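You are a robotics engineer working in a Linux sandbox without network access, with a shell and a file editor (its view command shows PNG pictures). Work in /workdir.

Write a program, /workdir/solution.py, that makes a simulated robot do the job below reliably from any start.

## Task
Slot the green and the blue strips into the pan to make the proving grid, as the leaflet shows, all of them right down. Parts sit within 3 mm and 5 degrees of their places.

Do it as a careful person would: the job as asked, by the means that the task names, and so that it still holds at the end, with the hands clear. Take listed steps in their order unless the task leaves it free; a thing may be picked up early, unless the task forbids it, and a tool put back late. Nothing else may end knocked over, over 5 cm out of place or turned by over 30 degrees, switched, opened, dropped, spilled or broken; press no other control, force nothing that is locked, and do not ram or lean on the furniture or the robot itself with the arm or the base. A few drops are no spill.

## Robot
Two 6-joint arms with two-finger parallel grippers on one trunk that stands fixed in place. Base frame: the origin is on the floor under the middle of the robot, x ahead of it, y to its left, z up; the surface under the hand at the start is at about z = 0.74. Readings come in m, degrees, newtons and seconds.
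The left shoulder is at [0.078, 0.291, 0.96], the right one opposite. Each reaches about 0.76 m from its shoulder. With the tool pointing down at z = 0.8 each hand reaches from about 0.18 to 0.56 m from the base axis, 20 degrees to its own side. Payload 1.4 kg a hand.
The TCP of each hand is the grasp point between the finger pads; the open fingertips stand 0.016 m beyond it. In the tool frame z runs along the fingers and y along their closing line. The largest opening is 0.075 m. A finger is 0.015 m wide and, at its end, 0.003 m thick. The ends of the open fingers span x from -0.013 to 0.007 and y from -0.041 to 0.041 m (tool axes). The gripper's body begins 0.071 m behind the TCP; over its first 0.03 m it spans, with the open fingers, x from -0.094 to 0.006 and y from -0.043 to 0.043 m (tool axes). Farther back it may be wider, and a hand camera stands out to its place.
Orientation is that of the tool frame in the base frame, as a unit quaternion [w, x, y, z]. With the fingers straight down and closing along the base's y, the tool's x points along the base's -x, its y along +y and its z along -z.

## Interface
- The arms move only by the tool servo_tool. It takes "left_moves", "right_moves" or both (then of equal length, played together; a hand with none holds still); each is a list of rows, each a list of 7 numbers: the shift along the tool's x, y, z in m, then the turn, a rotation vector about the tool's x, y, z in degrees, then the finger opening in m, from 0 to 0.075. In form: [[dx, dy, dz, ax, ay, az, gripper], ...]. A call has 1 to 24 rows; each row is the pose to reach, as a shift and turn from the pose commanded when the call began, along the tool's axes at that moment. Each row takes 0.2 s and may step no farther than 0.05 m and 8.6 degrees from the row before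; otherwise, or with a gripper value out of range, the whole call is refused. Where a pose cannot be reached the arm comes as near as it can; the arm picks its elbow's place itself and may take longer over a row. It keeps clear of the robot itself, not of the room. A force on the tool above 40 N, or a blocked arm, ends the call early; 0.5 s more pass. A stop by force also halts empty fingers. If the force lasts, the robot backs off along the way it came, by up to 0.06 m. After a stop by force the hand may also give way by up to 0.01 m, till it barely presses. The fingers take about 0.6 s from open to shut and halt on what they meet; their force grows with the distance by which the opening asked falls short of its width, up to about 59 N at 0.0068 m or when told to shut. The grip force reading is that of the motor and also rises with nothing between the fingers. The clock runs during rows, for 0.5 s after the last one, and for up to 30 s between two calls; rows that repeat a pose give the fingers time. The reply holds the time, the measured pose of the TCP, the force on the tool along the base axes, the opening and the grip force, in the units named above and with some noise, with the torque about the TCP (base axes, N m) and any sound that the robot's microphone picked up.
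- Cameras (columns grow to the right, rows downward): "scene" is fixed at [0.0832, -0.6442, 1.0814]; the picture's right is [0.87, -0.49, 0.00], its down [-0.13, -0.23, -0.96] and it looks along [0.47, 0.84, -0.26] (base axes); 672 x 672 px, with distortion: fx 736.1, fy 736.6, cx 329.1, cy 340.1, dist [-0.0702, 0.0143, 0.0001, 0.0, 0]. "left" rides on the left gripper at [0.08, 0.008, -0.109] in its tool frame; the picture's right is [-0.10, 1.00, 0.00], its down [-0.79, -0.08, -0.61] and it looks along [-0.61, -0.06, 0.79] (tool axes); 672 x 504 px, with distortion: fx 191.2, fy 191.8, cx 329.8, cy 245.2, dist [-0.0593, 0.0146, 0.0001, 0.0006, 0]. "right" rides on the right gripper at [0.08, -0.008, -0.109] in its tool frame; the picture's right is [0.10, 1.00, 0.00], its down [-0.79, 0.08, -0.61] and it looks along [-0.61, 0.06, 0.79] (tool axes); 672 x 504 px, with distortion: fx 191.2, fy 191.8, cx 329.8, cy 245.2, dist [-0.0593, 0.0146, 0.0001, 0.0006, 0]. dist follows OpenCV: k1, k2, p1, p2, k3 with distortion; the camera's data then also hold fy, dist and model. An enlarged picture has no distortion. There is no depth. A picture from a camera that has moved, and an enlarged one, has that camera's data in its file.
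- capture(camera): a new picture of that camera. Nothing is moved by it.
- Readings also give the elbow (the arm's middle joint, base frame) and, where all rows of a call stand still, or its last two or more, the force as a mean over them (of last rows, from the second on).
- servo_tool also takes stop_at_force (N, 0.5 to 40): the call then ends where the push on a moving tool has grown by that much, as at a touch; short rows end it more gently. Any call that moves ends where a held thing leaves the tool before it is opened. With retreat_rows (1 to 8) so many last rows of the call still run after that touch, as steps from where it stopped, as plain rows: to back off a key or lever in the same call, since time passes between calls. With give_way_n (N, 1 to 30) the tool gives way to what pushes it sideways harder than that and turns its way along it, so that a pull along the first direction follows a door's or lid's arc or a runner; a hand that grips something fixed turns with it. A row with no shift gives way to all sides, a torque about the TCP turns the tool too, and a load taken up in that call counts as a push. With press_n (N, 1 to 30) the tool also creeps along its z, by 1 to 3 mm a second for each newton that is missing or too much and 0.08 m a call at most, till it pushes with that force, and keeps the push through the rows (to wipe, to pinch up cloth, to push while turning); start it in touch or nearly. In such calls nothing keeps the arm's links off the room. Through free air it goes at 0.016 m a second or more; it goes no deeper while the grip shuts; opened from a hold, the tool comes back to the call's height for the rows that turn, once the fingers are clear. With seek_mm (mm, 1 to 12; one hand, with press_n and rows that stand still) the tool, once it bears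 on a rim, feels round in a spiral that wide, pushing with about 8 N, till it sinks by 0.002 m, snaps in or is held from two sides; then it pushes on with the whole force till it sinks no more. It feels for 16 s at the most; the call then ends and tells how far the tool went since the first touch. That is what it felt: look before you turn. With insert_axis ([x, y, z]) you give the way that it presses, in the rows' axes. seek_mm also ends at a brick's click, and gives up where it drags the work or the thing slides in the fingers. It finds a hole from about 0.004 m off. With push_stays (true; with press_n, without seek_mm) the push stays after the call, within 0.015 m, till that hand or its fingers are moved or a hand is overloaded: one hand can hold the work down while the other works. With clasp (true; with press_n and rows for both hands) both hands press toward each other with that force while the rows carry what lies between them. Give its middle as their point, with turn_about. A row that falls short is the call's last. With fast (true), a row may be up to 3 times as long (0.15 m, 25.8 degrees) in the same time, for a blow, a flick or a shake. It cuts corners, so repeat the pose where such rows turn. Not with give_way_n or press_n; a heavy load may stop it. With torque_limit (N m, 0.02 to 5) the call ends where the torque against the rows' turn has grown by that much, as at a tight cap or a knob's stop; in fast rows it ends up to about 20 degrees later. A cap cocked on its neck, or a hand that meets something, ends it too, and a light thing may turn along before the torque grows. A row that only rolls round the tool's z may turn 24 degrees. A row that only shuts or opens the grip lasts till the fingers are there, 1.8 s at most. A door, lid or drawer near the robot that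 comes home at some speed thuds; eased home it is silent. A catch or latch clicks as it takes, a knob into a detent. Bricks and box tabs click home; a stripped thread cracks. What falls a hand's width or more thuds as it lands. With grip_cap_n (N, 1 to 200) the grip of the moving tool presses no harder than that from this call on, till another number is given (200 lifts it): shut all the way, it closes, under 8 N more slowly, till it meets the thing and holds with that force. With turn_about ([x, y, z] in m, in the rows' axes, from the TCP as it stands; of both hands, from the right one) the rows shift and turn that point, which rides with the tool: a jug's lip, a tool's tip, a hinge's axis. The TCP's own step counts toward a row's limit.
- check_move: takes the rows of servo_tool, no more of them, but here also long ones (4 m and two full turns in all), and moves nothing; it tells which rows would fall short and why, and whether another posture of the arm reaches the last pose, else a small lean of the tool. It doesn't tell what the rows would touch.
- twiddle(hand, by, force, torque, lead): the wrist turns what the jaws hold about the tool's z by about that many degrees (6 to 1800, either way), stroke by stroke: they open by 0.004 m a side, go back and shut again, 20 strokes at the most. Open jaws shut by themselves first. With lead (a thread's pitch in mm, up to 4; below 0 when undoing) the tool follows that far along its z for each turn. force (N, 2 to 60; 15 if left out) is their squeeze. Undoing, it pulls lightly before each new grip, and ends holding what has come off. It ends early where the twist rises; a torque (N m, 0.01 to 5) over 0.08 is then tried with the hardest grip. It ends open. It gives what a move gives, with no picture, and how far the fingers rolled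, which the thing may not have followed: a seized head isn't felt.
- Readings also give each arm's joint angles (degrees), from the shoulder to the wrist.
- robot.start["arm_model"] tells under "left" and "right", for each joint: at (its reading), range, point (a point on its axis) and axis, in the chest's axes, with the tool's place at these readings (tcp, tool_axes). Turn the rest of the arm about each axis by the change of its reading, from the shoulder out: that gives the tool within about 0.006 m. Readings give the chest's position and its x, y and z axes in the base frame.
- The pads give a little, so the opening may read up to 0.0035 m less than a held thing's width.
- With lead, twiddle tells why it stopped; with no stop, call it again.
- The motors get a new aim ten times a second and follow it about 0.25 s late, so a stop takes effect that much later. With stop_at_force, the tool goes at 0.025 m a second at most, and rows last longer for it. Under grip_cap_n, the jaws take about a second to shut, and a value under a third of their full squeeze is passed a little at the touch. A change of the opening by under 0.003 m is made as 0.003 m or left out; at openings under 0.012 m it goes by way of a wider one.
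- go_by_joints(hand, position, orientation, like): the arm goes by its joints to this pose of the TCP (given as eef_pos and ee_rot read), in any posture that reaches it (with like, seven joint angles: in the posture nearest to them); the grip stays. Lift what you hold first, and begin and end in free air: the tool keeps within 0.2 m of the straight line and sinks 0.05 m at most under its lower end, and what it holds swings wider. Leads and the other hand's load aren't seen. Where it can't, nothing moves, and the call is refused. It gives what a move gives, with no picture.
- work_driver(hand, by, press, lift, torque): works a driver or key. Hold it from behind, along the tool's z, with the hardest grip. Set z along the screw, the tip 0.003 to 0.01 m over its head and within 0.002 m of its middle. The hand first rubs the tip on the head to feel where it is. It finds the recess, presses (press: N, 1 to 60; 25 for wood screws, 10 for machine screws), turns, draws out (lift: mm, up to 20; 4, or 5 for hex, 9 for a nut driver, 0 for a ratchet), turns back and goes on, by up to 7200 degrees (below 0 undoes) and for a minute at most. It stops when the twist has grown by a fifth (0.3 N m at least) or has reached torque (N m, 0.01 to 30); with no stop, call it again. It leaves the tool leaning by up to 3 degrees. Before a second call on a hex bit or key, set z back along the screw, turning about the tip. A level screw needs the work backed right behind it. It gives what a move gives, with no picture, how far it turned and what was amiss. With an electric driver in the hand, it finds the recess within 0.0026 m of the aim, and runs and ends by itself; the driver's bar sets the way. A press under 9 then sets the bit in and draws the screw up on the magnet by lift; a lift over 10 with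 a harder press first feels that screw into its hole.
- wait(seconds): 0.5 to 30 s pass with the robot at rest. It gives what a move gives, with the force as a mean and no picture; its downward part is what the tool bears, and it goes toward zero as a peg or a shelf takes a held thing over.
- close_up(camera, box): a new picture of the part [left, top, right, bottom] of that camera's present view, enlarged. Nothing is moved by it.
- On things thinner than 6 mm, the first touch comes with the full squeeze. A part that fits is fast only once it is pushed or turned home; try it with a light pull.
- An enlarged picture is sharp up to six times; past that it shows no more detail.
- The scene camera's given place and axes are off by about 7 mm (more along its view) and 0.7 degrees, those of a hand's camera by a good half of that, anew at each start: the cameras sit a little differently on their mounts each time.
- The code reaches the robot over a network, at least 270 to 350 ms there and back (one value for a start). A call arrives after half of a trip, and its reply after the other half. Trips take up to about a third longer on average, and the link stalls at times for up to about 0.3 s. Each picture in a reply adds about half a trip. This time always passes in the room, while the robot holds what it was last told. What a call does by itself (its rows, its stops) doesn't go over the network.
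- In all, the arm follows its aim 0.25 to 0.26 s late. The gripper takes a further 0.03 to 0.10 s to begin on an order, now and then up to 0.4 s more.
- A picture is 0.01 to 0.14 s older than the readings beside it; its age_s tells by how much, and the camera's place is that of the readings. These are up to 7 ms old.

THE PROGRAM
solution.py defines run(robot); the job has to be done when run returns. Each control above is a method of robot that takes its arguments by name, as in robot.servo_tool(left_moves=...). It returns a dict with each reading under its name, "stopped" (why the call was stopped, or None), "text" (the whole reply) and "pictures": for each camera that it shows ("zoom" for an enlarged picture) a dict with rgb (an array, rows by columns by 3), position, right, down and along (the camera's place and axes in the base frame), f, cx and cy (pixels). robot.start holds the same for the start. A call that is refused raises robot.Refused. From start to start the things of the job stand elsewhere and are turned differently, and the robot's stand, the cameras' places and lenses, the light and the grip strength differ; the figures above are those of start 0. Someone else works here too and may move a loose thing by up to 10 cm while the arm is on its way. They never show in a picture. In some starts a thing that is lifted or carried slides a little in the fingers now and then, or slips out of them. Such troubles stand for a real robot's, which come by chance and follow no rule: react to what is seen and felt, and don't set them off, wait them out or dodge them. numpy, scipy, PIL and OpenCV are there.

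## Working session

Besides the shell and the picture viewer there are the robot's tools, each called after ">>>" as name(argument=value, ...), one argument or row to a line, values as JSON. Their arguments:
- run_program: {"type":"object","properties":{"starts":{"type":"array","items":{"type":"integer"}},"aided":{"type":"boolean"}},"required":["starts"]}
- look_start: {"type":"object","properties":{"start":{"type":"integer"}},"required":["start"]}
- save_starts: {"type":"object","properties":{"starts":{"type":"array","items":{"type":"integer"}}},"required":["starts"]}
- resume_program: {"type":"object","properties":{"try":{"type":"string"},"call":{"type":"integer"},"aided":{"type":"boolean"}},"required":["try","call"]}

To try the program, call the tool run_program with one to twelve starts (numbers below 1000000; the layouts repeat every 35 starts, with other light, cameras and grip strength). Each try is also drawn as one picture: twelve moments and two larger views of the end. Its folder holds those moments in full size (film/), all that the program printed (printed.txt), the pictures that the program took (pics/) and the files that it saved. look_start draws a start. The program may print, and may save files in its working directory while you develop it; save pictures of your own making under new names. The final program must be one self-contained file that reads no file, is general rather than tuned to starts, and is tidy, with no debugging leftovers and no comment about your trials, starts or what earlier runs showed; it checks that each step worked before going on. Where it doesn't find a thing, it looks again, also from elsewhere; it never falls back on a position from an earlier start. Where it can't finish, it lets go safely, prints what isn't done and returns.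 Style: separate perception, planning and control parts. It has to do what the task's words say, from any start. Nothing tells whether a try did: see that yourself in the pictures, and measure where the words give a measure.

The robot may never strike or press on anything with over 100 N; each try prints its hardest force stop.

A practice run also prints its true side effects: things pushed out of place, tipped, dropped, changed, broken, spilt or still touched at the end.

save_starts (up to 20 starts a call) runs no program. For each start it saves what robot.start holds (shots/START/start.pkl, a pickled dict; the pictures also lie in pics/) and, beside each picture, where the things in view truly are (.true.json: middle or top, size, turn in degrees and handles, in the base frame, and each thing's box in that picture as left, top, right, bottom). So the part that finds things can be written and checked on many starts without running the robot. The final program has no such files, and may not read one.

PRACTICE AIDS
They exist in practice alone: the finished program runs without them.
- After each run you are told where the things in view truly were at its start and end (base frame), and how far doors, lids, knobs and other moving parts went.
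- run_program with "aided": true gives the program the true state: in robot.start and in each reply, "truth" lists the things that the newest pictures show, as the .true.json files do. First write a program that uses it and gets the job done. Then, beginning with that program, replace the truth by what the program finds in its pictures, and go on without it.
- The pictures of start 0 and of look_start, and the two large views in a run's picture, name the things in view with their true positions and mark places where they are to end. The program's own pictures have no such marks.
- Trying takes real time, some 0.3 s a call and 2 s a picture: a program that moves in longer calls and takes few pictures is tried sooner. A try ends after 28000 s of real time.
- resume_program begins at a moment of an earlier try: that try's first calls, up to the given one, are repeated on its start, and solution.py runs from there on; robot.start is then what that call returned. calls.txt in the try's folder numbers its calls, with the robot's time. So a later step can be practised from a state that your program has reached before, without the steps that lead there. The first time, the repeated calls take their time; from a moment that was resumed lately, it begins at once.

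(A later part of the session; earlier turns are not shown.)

View /workdir/view/scene0.png

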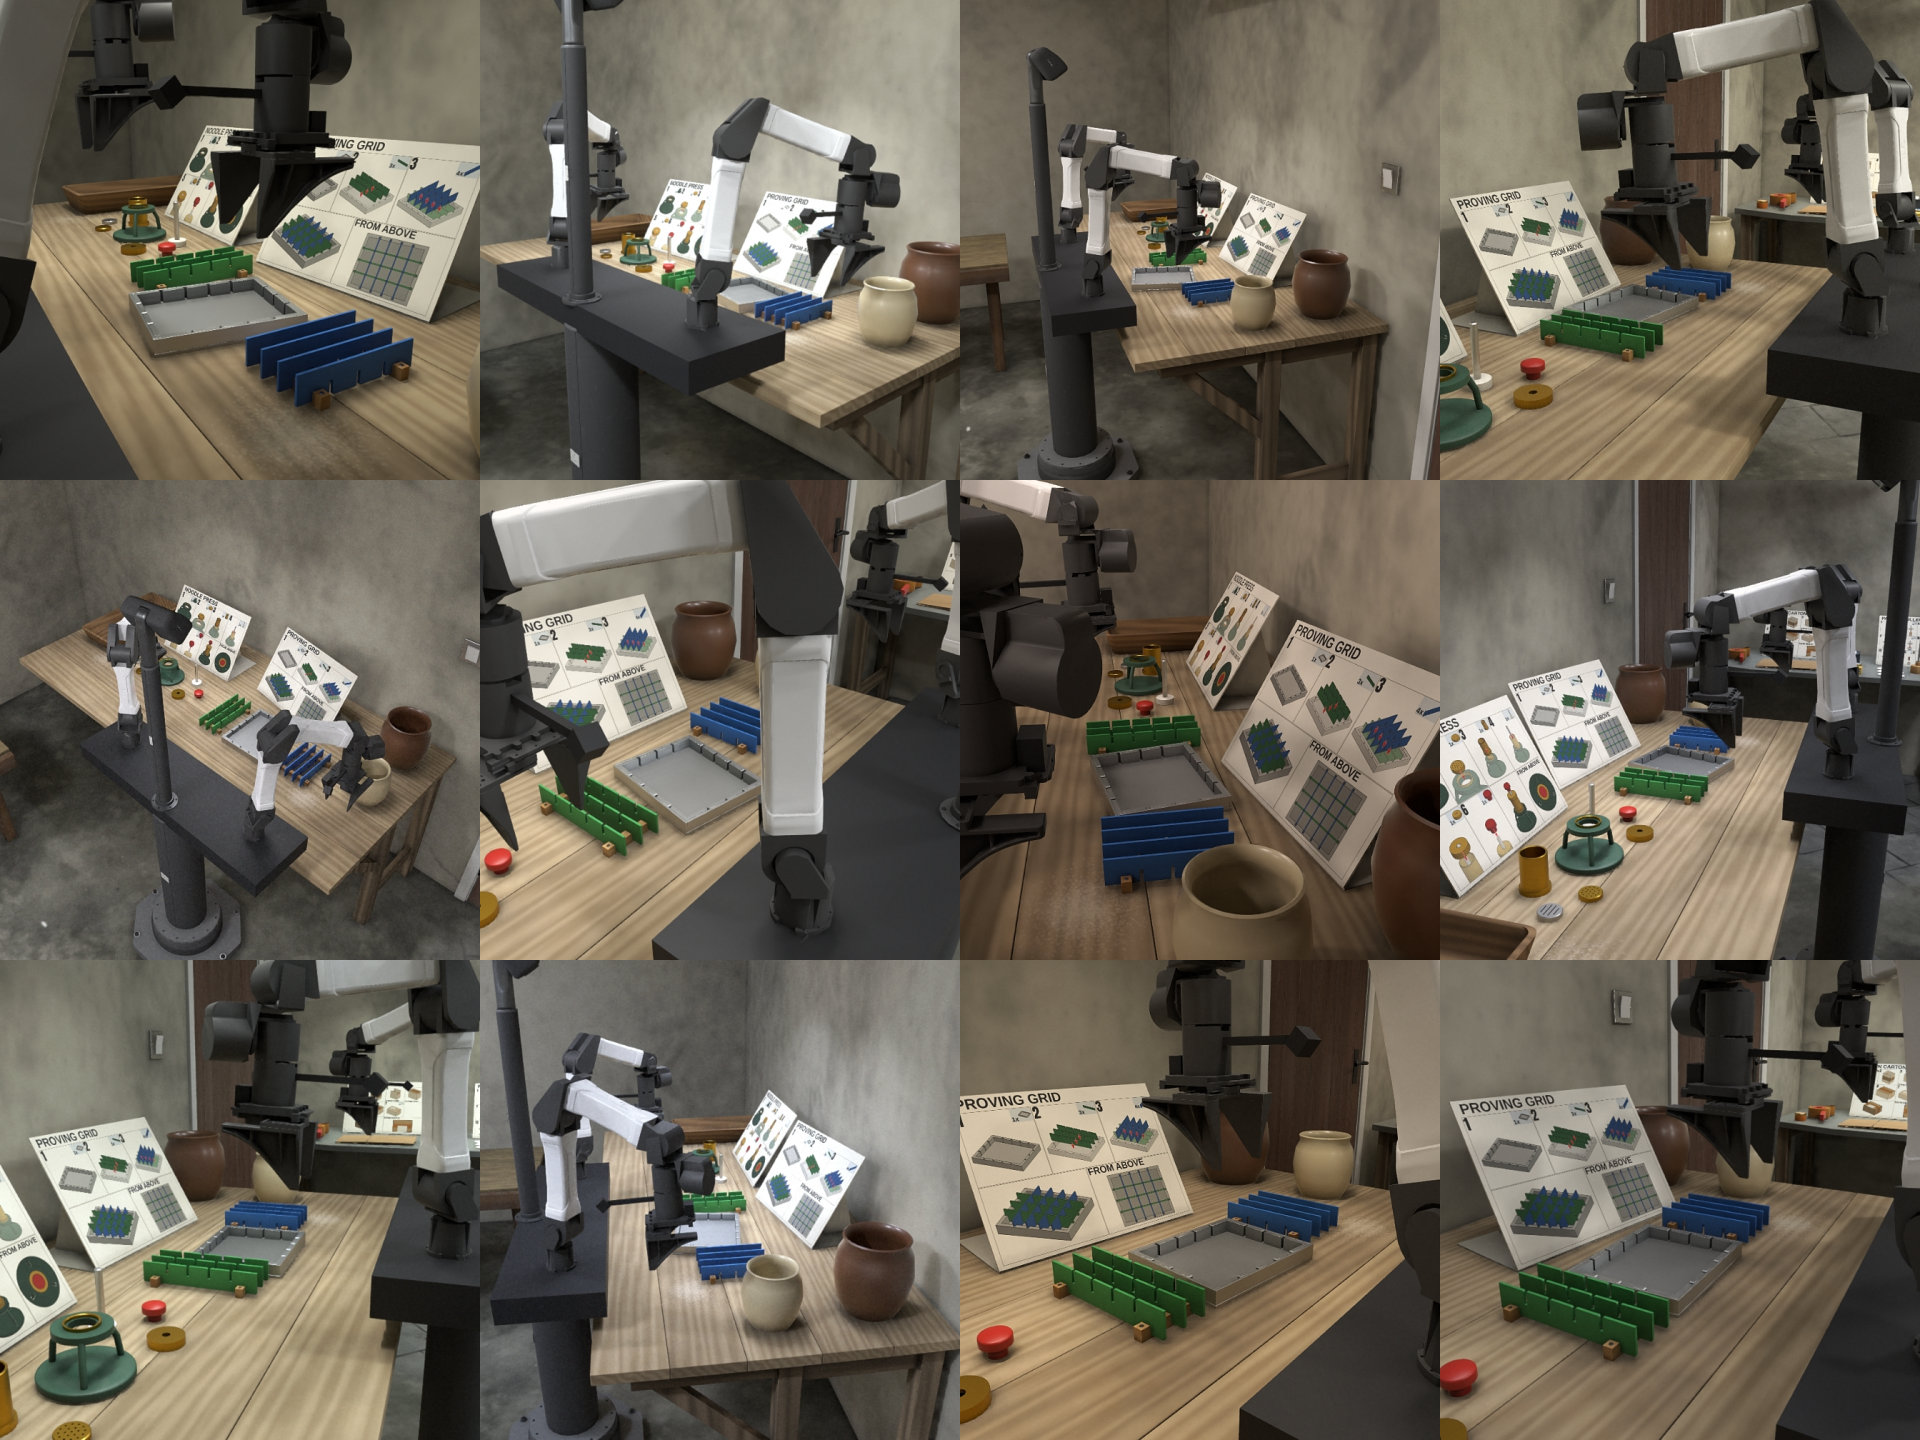

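View /workdir/view/scene2.png

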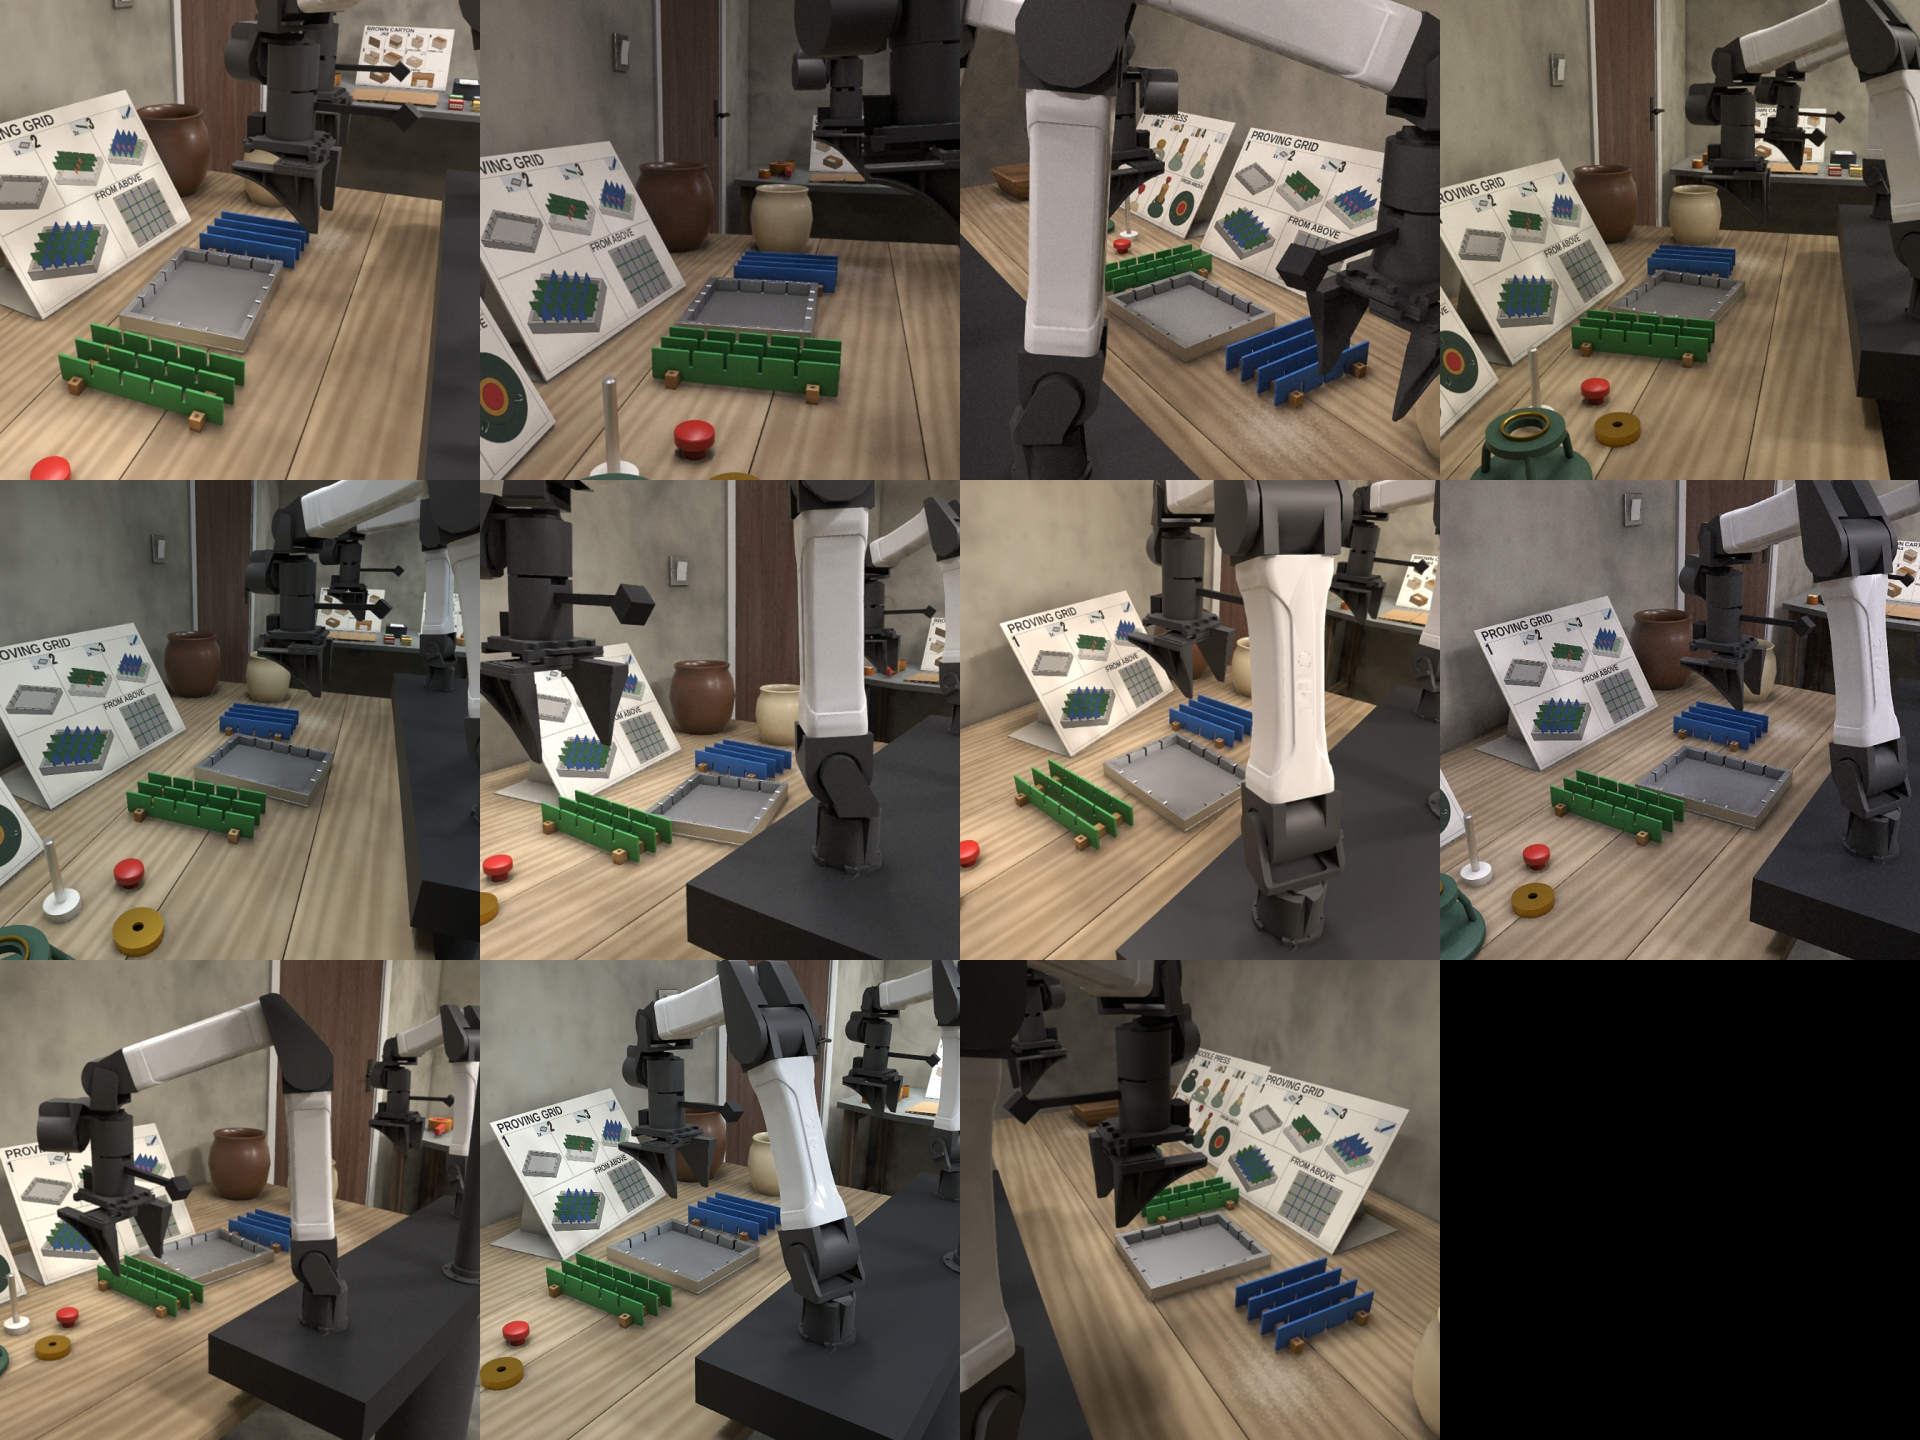

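```bash
cd /workdir; cat > solution.py <<'E'
import numpy as np, pickle, cv2
from scipy.spatial.transform import Rotation as Rot

def run(robot):
    log=[]
    def rec(tag,r):
        log.append((tag,r)); print(tag, r['text']); print({c:{a:(b if a!='rgb' else b.shape) for a,b in p.items()} for c,p in r['pictures'].items()})
        return r
    rec('start',robot.start)
    print(robot.start.get('truth'))
    rec('leaf',robot.close_up(camera='scene',box=[350,180,670,460]))
    rec('pan1',robot.close_up(camera='scene',box=[170,380,290,500]))
    rec('pan2',robot.close_up(camera='scene',box=[320,360,440,480]))
    rec('green',robot.close_up(camera='scene',box=[180,300,360,440]))
    rec('blue',robot.close_up(camera='scene',box=[400,440,590,590]))
    rows=[[-0.13*(i+1)/12,-0.107*(i+1)/12,0.13*(i+1)/12,0,0,0,0.075] for i in range(12)]
    rec('mv',robot.servo_tool(left_moves=rows))
    rec('cap',robot.capture(camera='left'))
    rec('z',robot.close_up(camera='left',box=[200,60,470,330]))
    rec('z',robot.close_up(camera='left',box=[0,0,672,504]))
    rows=[[0,0,0.08*(i+1)/6,0,0,0,0.075] for i in range(6)]
    rec('mv',robot.servo_tool(left_moves=rows))
    rec('cap',robot.capture(camera='left'))
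    rec('z',robot.close_up(camera='left',box=[200,30,470,300]))
    rec('z',robot.close_up(camera='left',box=[280,200,400,320]))
    rec('z',robot.close_up(camera='left',box=[280,20,400,140]))
    pickle.dump(log,open('log.pkl','wb'))
E
```

```text
(no output)
```

>>> run_program(
  starts=[0],
  aided=true,
)

```text
start 0: the program ran to its end; ended at 11 s after 14 calls; force stops 0; side effects: none; picture: runs/004_start0/film.png
truly, at the start (base frame, m): slotted pan middle [0.436, 0.055, 0.754], turned -9.0 degrees; long green strip middle [0.49, 0.21, 0.764], turned 0.0 degrees; long green strip middle [0.49, 0.246, 0.764], turned 0.0 degrees; long green strip middle [0.49, 0.282, 0.764], turned 0.0 degrees; short blue strip middle [0.49, -0.11, 0.764], turned 0.0 degrees; short blue strip middle [0.49, -0.146, 0.764], turned 0.0 degrees; short blue strip middle [0.49, -0.182, 0.764], turned 0.0 degrees; short blue strip middle [0.49, -0.218, 0.764], turned 0.0 degrees; small crock middle [0.535, -0.42, 0.812], turned 180.0 degrees; red knob middle [0.51, 0.425, 0.755], turned -90.0 degrees
truly, at the end (base frame, m): slotted pan middle [0.496, 0.037, 0.754], turned -11.0 degrees; long green strip middle [0.49, 0.21, 0.764], turned 0.0 degrees; long green strip middle [0.49, 0.246, 0.764], turned 0.0 degrees; long green strip middle [0.49, 0.282, 0.764], turned 0.0 degrees; short blue strip middle [0.49, -0.11, 0.764], turned 0.0 degrees; short blue strip middle [0.49, -0.146, 0.764], turned 0.0 degrees; short blue strip middle [0.49, -0.182, 0.764], turned 0.0 degrees; short blue strip middle [0.49, -0.218, 0.764], turned 0.0 degrees; small crock middle [0.535, -0.42, 0.812], turned 180.0 degrees; proving grid leaflet middle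 [0.778, 0.085, 0.873], turned -82.0 degrees; red knob middle [0.51, 0.425, 0.755], turned -90.0 degrees; brass screw cap middle [0.455, 0.495, 0.747], turned -90.0 degrees
ay([ 0.6123, -0.0691, -0.7876]), 'f': 340.6, 'cx': 326.5, 'cy': 349.3, 'age_s': 0.024, 'rgb': (506, 672, 3)}}
z 0.95 times; it has an f, cx and cy of its own
{'zoom': {'position': array([0.3407, 0.067 , 1.0048]), 'right': array([ 0.0997,  0.9949, -0.0099]), 'down': array([ 0.7844, -0.0725,  0.616 ]), 'along': array([ 0.6123, -0.0691, -0.7876]), 'f': 180.9, 'cx': 332.0, 'cy': 246.0, 'age_s': 0.047, 'rgb': (506, 672, 3)}}
mv time_s: 9.0
left_eef_pos: [0.4246, 0.0541, 0.8206]
left_ee_rot: [0.006, 0.001, 1.0, -0.007]
left_wrist_force: [0.9, 0.5, 0.6]
left_moment: [-0.01, 0.0, 0.0]
left_opening: 0.0751
left_finger_force: 0.1
left_joint angles: [30.9, 52.0, 0.0, 65.8, 61.2, 89.6, 30.8]
left_elbow: [0.256, 0.1828, 1.123]
right_eef_pos: [0.3551, -0.1721, 0.9607]
right_ee_rot: [0.002, 0.0, 1.0, 0.005]
right_wrist_force: [0.5, 0.7, -0.4]
right_moment: [0.01, 0.0, -0.01]
right_opening: 0.0751
right_finger_force: 0.1
right_joint angles: [20.5, 19.6, 0.0, 85.9, 74.1, 89.5, 20.4]
right_elbow: [0.1621, -0.2622, 1.2089]
left joints allow a turn about the tool's z of: [150.0, -80.0]
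chest position: [0.0001, -0.0001, 0.96]
chest axes: [[1.0, 0.0, 0.0], [0.0, 1.0, 0.0], [0.0, 0.0, 1.0]]
{}
cap taken
{'left': {'position': array([0.3435, 0.0638, 0.9284]), 'right': array([ 0.0996,  0.995 , -0.013 ]), 'down': array([ 0.7801, -0.07  ,  0.6217]), 'along': array([ 0.6176, -0.0722, -0.7831]), 'f': 191.2, 'cx': 329.8, 'cy': 245.2, 'fy': 191.8, 'dist': array([-0.0593,  0.0146,  0.0001,  0.0006,  0.    ]), 'model': 'radial', 'age_s': 0.037, 'rgb': (504, 672, 3)}}
z 1.77 times; it has an f, cx and cy of its own
{'zoom': {'position': array([0.3435, 0.0638, 0.9284]), 'right': array([ 0.0996,  0.995 , -0.013 ]), 'down': array([ 0.7801, -0.07  ,  0.6217]), 'along': array([ 0.6176, -0.0721, -0.7831]), 'f': 339.2, 'cx': 326.8, 'cy': 405.3, 'age_s': 0.05, 'rgb': (506, 672, 3)}}
z 4.17 times; it has an f, cx and cy of its own
{'zoom': {'position': array([0.3435, 0.0638, 0.9284]), 'right': array([ 0.0996,  0.995 , -0.013 ]), 'down': array([ 0.7801, -0.07  ,  0.6217]), 'along': array([ 0.6176, -0.0721, -0.7831]), 'f': 796.4, 'cx': 292.5, 'cy': 189.7, 'age_s': 0.04, 'rgb': (506, 672, 3)}}
z 3.84 times; it has an f, cx and cy of its own
{'zoom': {'position': array([0.3435, 0.0638, 0.9284]), 'right': array([ 0.0996,  0.995 , -0.013 ]), 'down': array([ 0.7801, -0.07  ,  0.6217]), 'along': array([ 0.6176, -0.0721, -0.7831]), 'f': 733.9, 'cx': 295.0, 'cy': 915.3, 'age_s': 0.043, 'rgb': (506, 672, 3)}}
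```

```bash
cd /workdir; ls -R runs/004_start0; cat runs/004_start0/calls.txt; head -c 9000 runs/004_start0/printed.txt
```

```text
runs/004_start0:
calls.txt
film
film.png
log.pkl
pics
printed.txt
solution.py

runs/004_start0/film:
00_0s.png
01_0s.png
02_6s.png
03_6s.png
04_6s.png
05_6s.png
06_11s.png
07_11s.png
08_11s.png
09_11s.png
10_11s.png
11_11s.png

runs/004_start0/pics:
000_left.json
000_left.png
000_right.json
000_right.png
000_scene.json
000_scene.png
001_zoom.json
001_zoom.png
002_zoom.json
002_zoom.png
003_zoom.json
003_zoom.png
004_zoom.json
004_zoom.png
005_zoom.json
005_zoom.png
008_left.json
008_left.png
009_zoom.json
009_zoom.png
010_zoom.json
010_zoom.png
012_left.json
012_left.png
013_zoom.json
013_zoom.png
014_zoom.json
014_zoom.png
015_zoom.json
015_zoom.png
1 0.2 s close_up
2 0.7 s close_up
3 1.1 s close_up
4 1.6 s close_up
5 2.1 s close_up
6 5.5 s servo_tool
7 5.8 s capture
8 6.3 s close_up
9 6.8 s close_up
10 9.0 s servo_tool
11 9.3 s capture
12 9.8 s close_up
13 10.2 s close_up
14 10.7 s close_up
start time_s: 0.0
left_eef_pos: [0.2915, 0.1622, 1.023]
left_ee_rot: [-0.001, 0.001, 1.0, -0.002]
left_wrist_force: [0.8, -0.5, -0.4]
left_moment: [0.01, -0.02, 0.0]
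left_opening: 0.0751
left_finger_force: 0.0
left_joint angles: [26.4, 8.5, 0.0, 85.6, 85.8, 89.7, 26.3]
left_elbow: [0.1132, 0.2741, 1.221]
right_eef_pos: [0.3549, -0.1721, 0.9607]
right_ee_rot: [0.002, 0.0, 1.0, 0.005]
right_wrist_force: [-0.4, -0.8, -0.4]
right_moment: [-0.02, 0.01, 0.01]
right_opening: 0.0751
right_finger_force: 0.0
right_joint angles: [20.5, 19.6, 0.0, 85.9, 74.1, 89.5, 20.4]
right_elbow: [0.161, -0.2621, 1.209]
chest position: [0.0001, -0.0001, 0.96]
chest axes: [[1.0, -0.0004, 0.0], [0.0004, 1.0, 0.0], [0.0, 0.0, 1.0]]
{'scene': {'position': array([ 0.0832, -0.6442,  1.0814]), 'right': array([ 0.8738, -0.4862,  0.    ]), 'down': array([-0.1274, -0.229 , -0.965 ]), 'along': array([ 0.4692,  0.8433, -0.2621]), 'f': 736.1, 'cx': 329.1, 'cy': 340.1, 'fy': 736.6, 'dist': array([-0.0702,  0.0143,  0.0001,  0.    ,  0.    ]), 'model': 'radial', 'age_s': 0.032, 'rgb': (672, 672, 3)}, 'right': {'position': array([ 0.2736, -0.1809,  1.0695]), 'right': array([-0.0988,  0.995 ,  0.0108]), 'down': array([0.7849, 0.0713, 0.6155]), 'along': array([ 0.6117,  0.0693, -0.788 ]), 'f': 191.2, 'cx': 329.8, 'cy': 245.2, 'fy': 191.8, 'dist': array([-0.0593,  0.0146,  0.0001,  0.0006,  0.    ]), 'model': 'radial', 'age_s': 0.042, 'rgb': (504, 672, 3)}, 'left': {'position': array([0.212 , 0.1711, 1.1317]), 'right': array([ 0.0983,  0.9951, -0.0055]), 'down': array([ 0.7882, -0.0745,  0.6109]), 'along': array([ 0.6076, -0.0644, -0.7917]), 'f': 191.2, 'cx': 329.8, 'cy': 245.2, 'fy': 191.8, 'dist': array([-0.0593,  0.0146,  0.0001,  0.0006,  0.    ]), 'model': 'radial', 'age_s': 0.036, 'rgb': (504, 672, 3)}}
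[{'name': 'slotted pan', 'centre': [0.436, 0.055, 0.754], 'size': [0.234, 0.192, 0.028], 'yaw': -9.0, 'tilt': 0, 'foot_top_z': [0.74, 0.768]}, {'name': 'long green strip', 'centre': [0.49, 0.21, 0.764], 'size': [0.225, 0.004, 0.04], 'yaw': 0.0, 'tilt': 0, 'foot_top_z': [0.744, 0.784]}, {'name': 'long green strip', 'centre': [0.49, 0.246, 0.764], 'size': [0.225, 0.004, 0.04], 'yaw': 0.0, 'tilt': 0, 'foot_top_z': [0.744, 0.784]}, {'name': 'long green strip', 'centre': [0.49, 0.282, 0.764], 'size': [0.225, 0.004, 0.04], 'yaw': 0.0, 'tilt': 0, 'foot_top_z': [0.744, 0.784]}, {'name': 'short blue strip', 'centre': [0.49, -0.11, 0.764], 'size': [0.183, 0.004, 0.04], 'yaw': 0.0, 'tilt': 0, 'foot_top_z': [0.744, 0.784]}, {'name': 'short blue strip', 'centre': [0.49, -0.146, 0.764], 'size': [0.183, 0.004, 0.04], 'yaw': 0.0, 'tilt': 0, 'foot_top_z': [0.744, 0.784]}, {'name': 'short blue strip', 'centre': [0.49, -0.182, 0.764], 'size': [0.183, 0.004, 0.04], 'yaw': 0.0, 'tilt': 0, 'foot_top_z': [0.744, 0.784]}, {'name': 'short blue strip', 'centre': [0.49, -0.218, 0.764], 'size': [0.183, 0.004, 0.04], 'yaw': 0.0, 'tilt': 0, 'foot_top_z': [0.744, 0.784]}, {'name': 'small crock', 'centre': [0.535, -0.42, 0.812], 'size': [0.142, 0.139, 0.144], 'yaw': 180.0, 'tilt': 0, 'foot_top_z': [0.74, 0.884]}, {'name': 'red knob', 'centre': [0.51, 0.425, 0.755], 'size': [0.04, 0.04, 0.03], 'yaw': -90.0, 'tilt': 0, 'foot_top_z': [0.74, 0.77]}]
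leaf 2.06 times; it has an f, cx and cy of its own
{'zoom': {'position': array([ 0.0832, -0.6442,  1.0814]), 'right': array([ 0.8738, -0.4862,  0.    ]), 'down': array([-0.1274, -0.229 , -0.965 ]), 'along': array([ 0.4692,  0.8433, -0.2621]), 'f': 1516.2, 'cx': -43.1, 'cy': 378.2, 'age_s': 0.089, 'rgb': (672, 672, 3)}}
pan1 5.55 times; it has an f, cx and cy of its own
{'zoom': {'position': array([ 0.0832, -0.6442,  1.0814]), 'right': array([ 0.8738, -0.4862,  0.    ]), 'down': array([-0.1274, -0.229 , -0.965 ]), 'along': array([ 0.4692,  0.8433, -0.2621]), 'f': 4084.6, 'cx': 888.7, 'cy': -221.1, 'age_s': 0.036, 'rgb': (672, 672, 3)}}
pan2 5.58 times; it has an f, cx and cy of its own
{'zoom': {'position': array([ 0.0832, -0.6442,  1.0814]), 'right': array([ 0.8738, -0.4862,  0.    ]), 'down': array([-0.1274, -0.229 , -0.965 ]), 'along': array([ 0.4692,  0.8433, -0.2621]), 'f': 4104.6, 'cx': 50.9, 'cy': -110.9, 'age_s': 0.049, 'rgb': (672, 672, 3)}}
green 3.72 times; it has an f, cx and cy of its own
{'zoom': {'position': array([ 0.0832, -0.6442,  1.0814]), 'right': array([ 0.8738, -0.4862,  0.    ]), 'down': array([-0.1274, -0.229 , -0.965 ]), 'along': array([ 0.4692,  0.8433, -0.2621]), 'f': 2738.3, 'cx': 556.9, 'cy': 224.2, 'age_s': 0.062, 'rgb': (672, 672, 3)}}
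blue 3.46 times; it has an f, cx and cy of its own
{'zoom': {'position': array([ 0.0832, -0.6442,  1.0814]), 'right': array([ 0.8738, -0.4862,  0.    ]), 'down': array([-0.1274, -0.229 , -0.965 ]), 'along': array([ 0.4692,  0.8433, -0.2621]), 'f': 2547.1, 'cx': -246.0, 'cy': -276.5, 'age_s': 0.085, 'rgb': (672, 672, 3)}}
mv time_s: 5.5
left_eef_pos: [0.42, 0.058, 0.8964]
left_ee_rot: [0.001, 0.001, 1.0, -0.004]
left_wrist_force: [-4.1, 1.8, -1.3]
left_moment: [0.01, -0.02, -0.04]
left_opening: 0.0751
left_finger_force: 0.1
left_joint angles: [30.8, 48.3, 0.0, 55.2, 76.2, 89.6, 30.7]
left_elbow: [0.2469, 0.189, 1.136]
right_eef_pos: [0.3551, -0.1722, 0.9607]
right_ee_rot: [0.002, 0.0, 1.0, 0.005]
right_wrist_force: [-0.5, 0.1, -0.1]
right_moment: [0.0, 0.01, -0.01]
right_opening: 0.0751
right_finger_force: 0.0
right_joint angles: [20.4, 19.6, 0.0, 85.9, 74.1, 89.5, 20.4]
right_elbow: [0.1621, -0.2622, 1.2089]
left joints allow a turn about the tool's z of: [150.0, -80.0]
chest position: [0.0001, -0.0001, 0.96]
chest axes: [[1.0, 0.0, 0.0], [0.0, 1.0, 0.0], [0.0, 0.0, 1.0]]
{}
cap taken
{'left': {'position': array([0.3407, 0.067 , 1.0048]), 'right': array([ 0.0997,  0.9949, -0.0098]), 'down': array([ 0.7845, -0.0726,  0.6159]), 'along': array([ 0.6122, -0.0691, -0.7877]), 'f': 191.2, 'cx': 329.8, 'cy': 245.2, 'fy': 191.8, 'dist': array([-0.0593,  0.0146,  0.0001,  0.0006,  0.    ]), 'model': 'radial', 'age_s': 0.044, 'rgb': (504, 672, 3)}}
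z 1.78 times; it has an f, cx and cy of its own
{'zoom': {'position': array([0.3407, 0.067 , 1.0048]), 'right': array([ 0.0997,  0.9949, -0.0099]), 'down': array([ 0.7844, -0.0725,  0.616 ]), 'along': array([ 0.6123, -0.0691, -0.7876]), 'f': 340.6, 'cx': 326.5, 'cy': 349.3, 'age_s': 0.024, 'rgb': (506, 672, 3)}}
z 0.95 times; it has an f, cx and cy of its own
{'zoom': {'position': array([0.3407, 0.067 , 1.0048]), 'right': array([ 0.0997,  0.9949, -0.0099]), 'down': array([ 0.7844, -0.0725,  0.616 ]), 'along': array([ 0.6123, -0.0691, -0.7876]), 'f': 180.9, 'cx': 332.0, 'cy': 246.0, 'age_s': 0.047, 'rgb': (506, 672, 3)}}
mv time_s: 9.0
left_eef_pos: [0.4246, 0.0541, 0.8206]
left_ee_rot: [0.006, 0.001, 1.0, -0.007]
left_wrist_force: [0.9, 0.5, 0.6]
left_moment: [-0.01, 0.0, 0.0]
left_opening: 0.0751
left_finger_force: 0.1
left_joint angles: [30.9, 52.0, 0.0, 65.8, 61.2, 89.6, 30.8]
left_elbow: [0.256, 0.1828, 1.123]
right_eef_pos: [0.3551, -0.1721, 0.9607]
right_ee_rot: [0.002, 0.0, 1.0, 0.005]
right_wrist_force: [0.5, 0.7, -0.4]
right_moment: [0.01, 0.0, -0.01]
right_opening: 0.0751
right_finger_force: 0.1
right_joint angles: [20.5, 19.6, 0.0, 85.9, 74.1, 89.5, 20.4]
right_elbow: [0.1621, -0.2622, 1.2089]
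left joints allow a turn about the tool's z of: [150.0, -80.0]
chest position: [0.0001, -0.0001, 0.96]
chest axes: [[1.0, 0.0, 0.0], [0.0, 1.0, 0.0], [0.0, 0.0, 1.0]]
{}
cap taken
{'left': {'position': array([0.3435, 0.0638, 0.9284]), 'right': array([ 0.0996,  0.995 , -0.013 ]), 'down': array([ 0.7801, -0.07  ,  0.6217]), 'along': array([ 0.6176, -0.0722, -0.7831]), 'f': 191.2, 'cx': 329.8, 'cy': 245.2, 'fy': 191.8, 'dist': array([-0.0593,  0.0146,  0.0001,  0.0006,  0.    ]), 'model': 'radial', 'age_s': 0.037, 'rgb': (504, 672, 3)}}
z 1.77 times; it has an f, cx and cy of its own
{'zoom': {'position': array([0.3435, 0.0638, 0.9284]), 'right': array([ 0.0996,  0.995 , -0.013 ]), 'down': array([ 0.7801, -0.07  ,  0.6217]), 'along': array([ 0.6176, -0.0721, -0.7831]), 'f': 339.2, 'cx': 326.8, 'cy': 405.3, 'age_s': 0.05, 'rgb': (506, 672, 3)}}
z 4.17 times; it has an f, cx and cy of its own
{'zoom': {'position': array([0.3435, 0.0638, 0.9284]), 'right': array([ 0.0996,  0.995 , -0.013 ]), 'down': array([ 0.7801, -0.07  ,  0.6217]), 'along': array([ 0.6176, -0.0721, -0.7831]), 'f': 796.4, 'cx': 292.5, 'cy': 189.7, 'age_s': 0.04, 'rgb': (506, 672, 3)}}
z 3.84 times; it has an f, cx and cy of its own
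{'zoom': {'position': array([0.3435, 0.0638, 0.9284]), 'right': array([ 0.0996,  0.995 , -0.013 ]), 'down': array([ 0.7801, -0.07  ,  0.6217]), 'along': array([ 0.6176, -0.0721, -0.7831]), 'f': 733.9, 'cx': 295.0, 'cy': 915.3, 'age_s': 0.043, 'rgb': (506, 672, 3)}}
```

View /workdir/runs/004_start0/film.png

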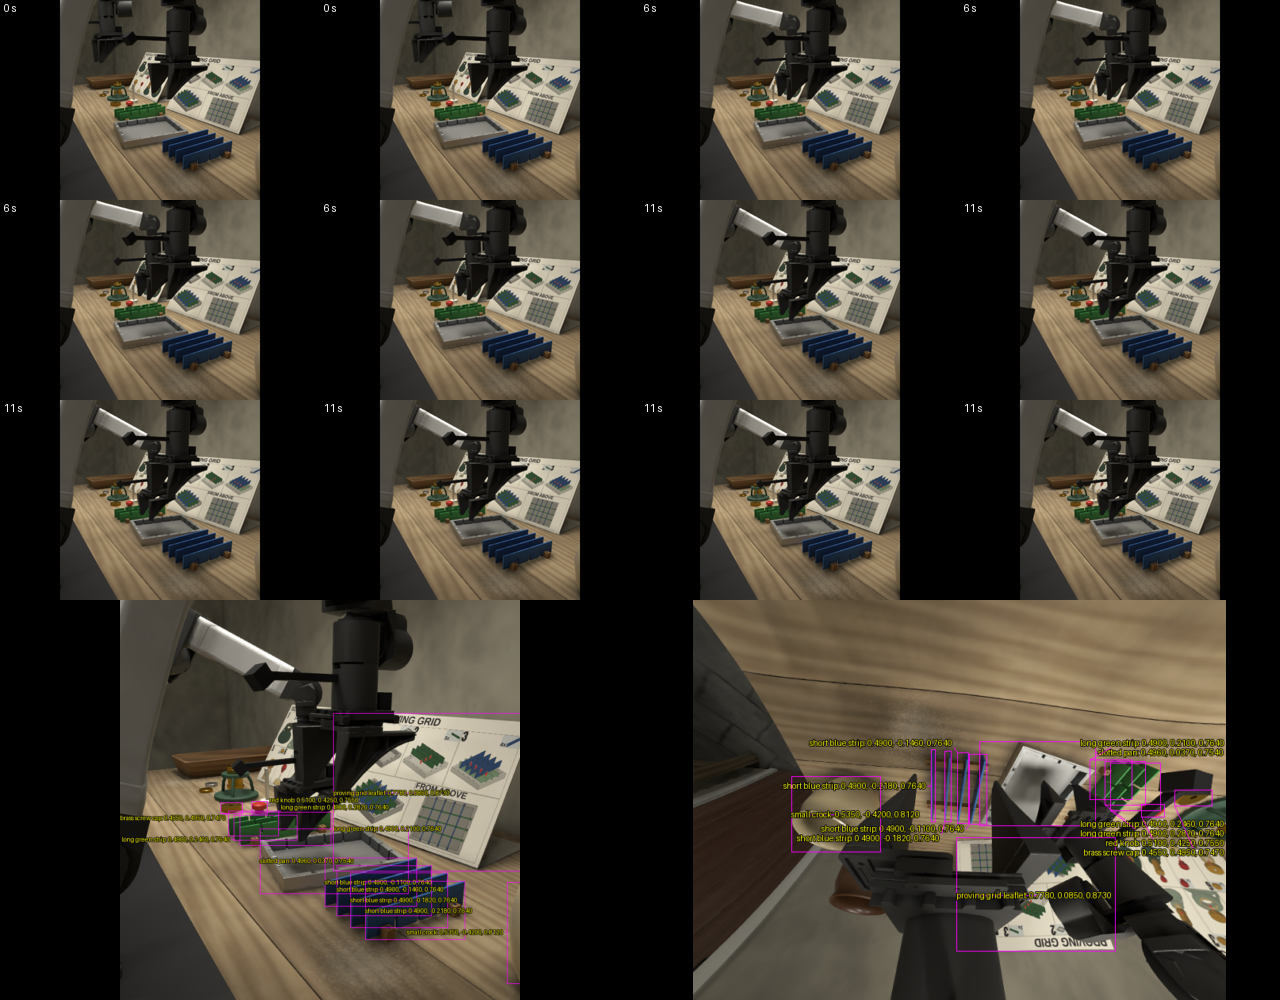

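```bash
cd /workdir; cat > mos.py <<'E'
import cv2,numpy as np,sys
def mosaic(ims,cols,out=None,scale=1.0):
    ims=[cv2.imread(i) if isinstance(i,str) else i for i in ims]
    h=max(i.shape[0] for i in ims); w=max(i.shape[1] for i in ims)
    rows=(len(ims)+cols-1)//cols
    M=np.zeros((rows*h,cols*w,3),np.uint8)
    for k,i in enumerate(ims):
        M[(k//cols)*h:(k//cols)*h+i.shape[0],(k%cols)*w:(k%cols)*w+i.shape[1]]=i
    if scale!=1: M=cv2.resize(M,None,fx=scale,fy=scale,interpolation=cv2.INTER_AREA if scale<1 else cv2.INTER_CUBIC)
    if out: cv2.imwrite(out,M)
    return M
if __name__=='__main__':
    mosaic(sys.argv[3:],int(sys.argv[1]),'view/m.png',float(sys.argv[2]))
E
cd runs/004_start0/pics; cd /workdir; P=runs/004_start0/pics; python3 mos.py 3 1 $P/00[1-5]_zoom.png; cp view/m.png view/a.png;  python3 mos.py 3 1 $P/008_left.png $P/009_zoom.png $P/012_left.png $P/01[345]_zoom.png
```

```text
(no output)
```

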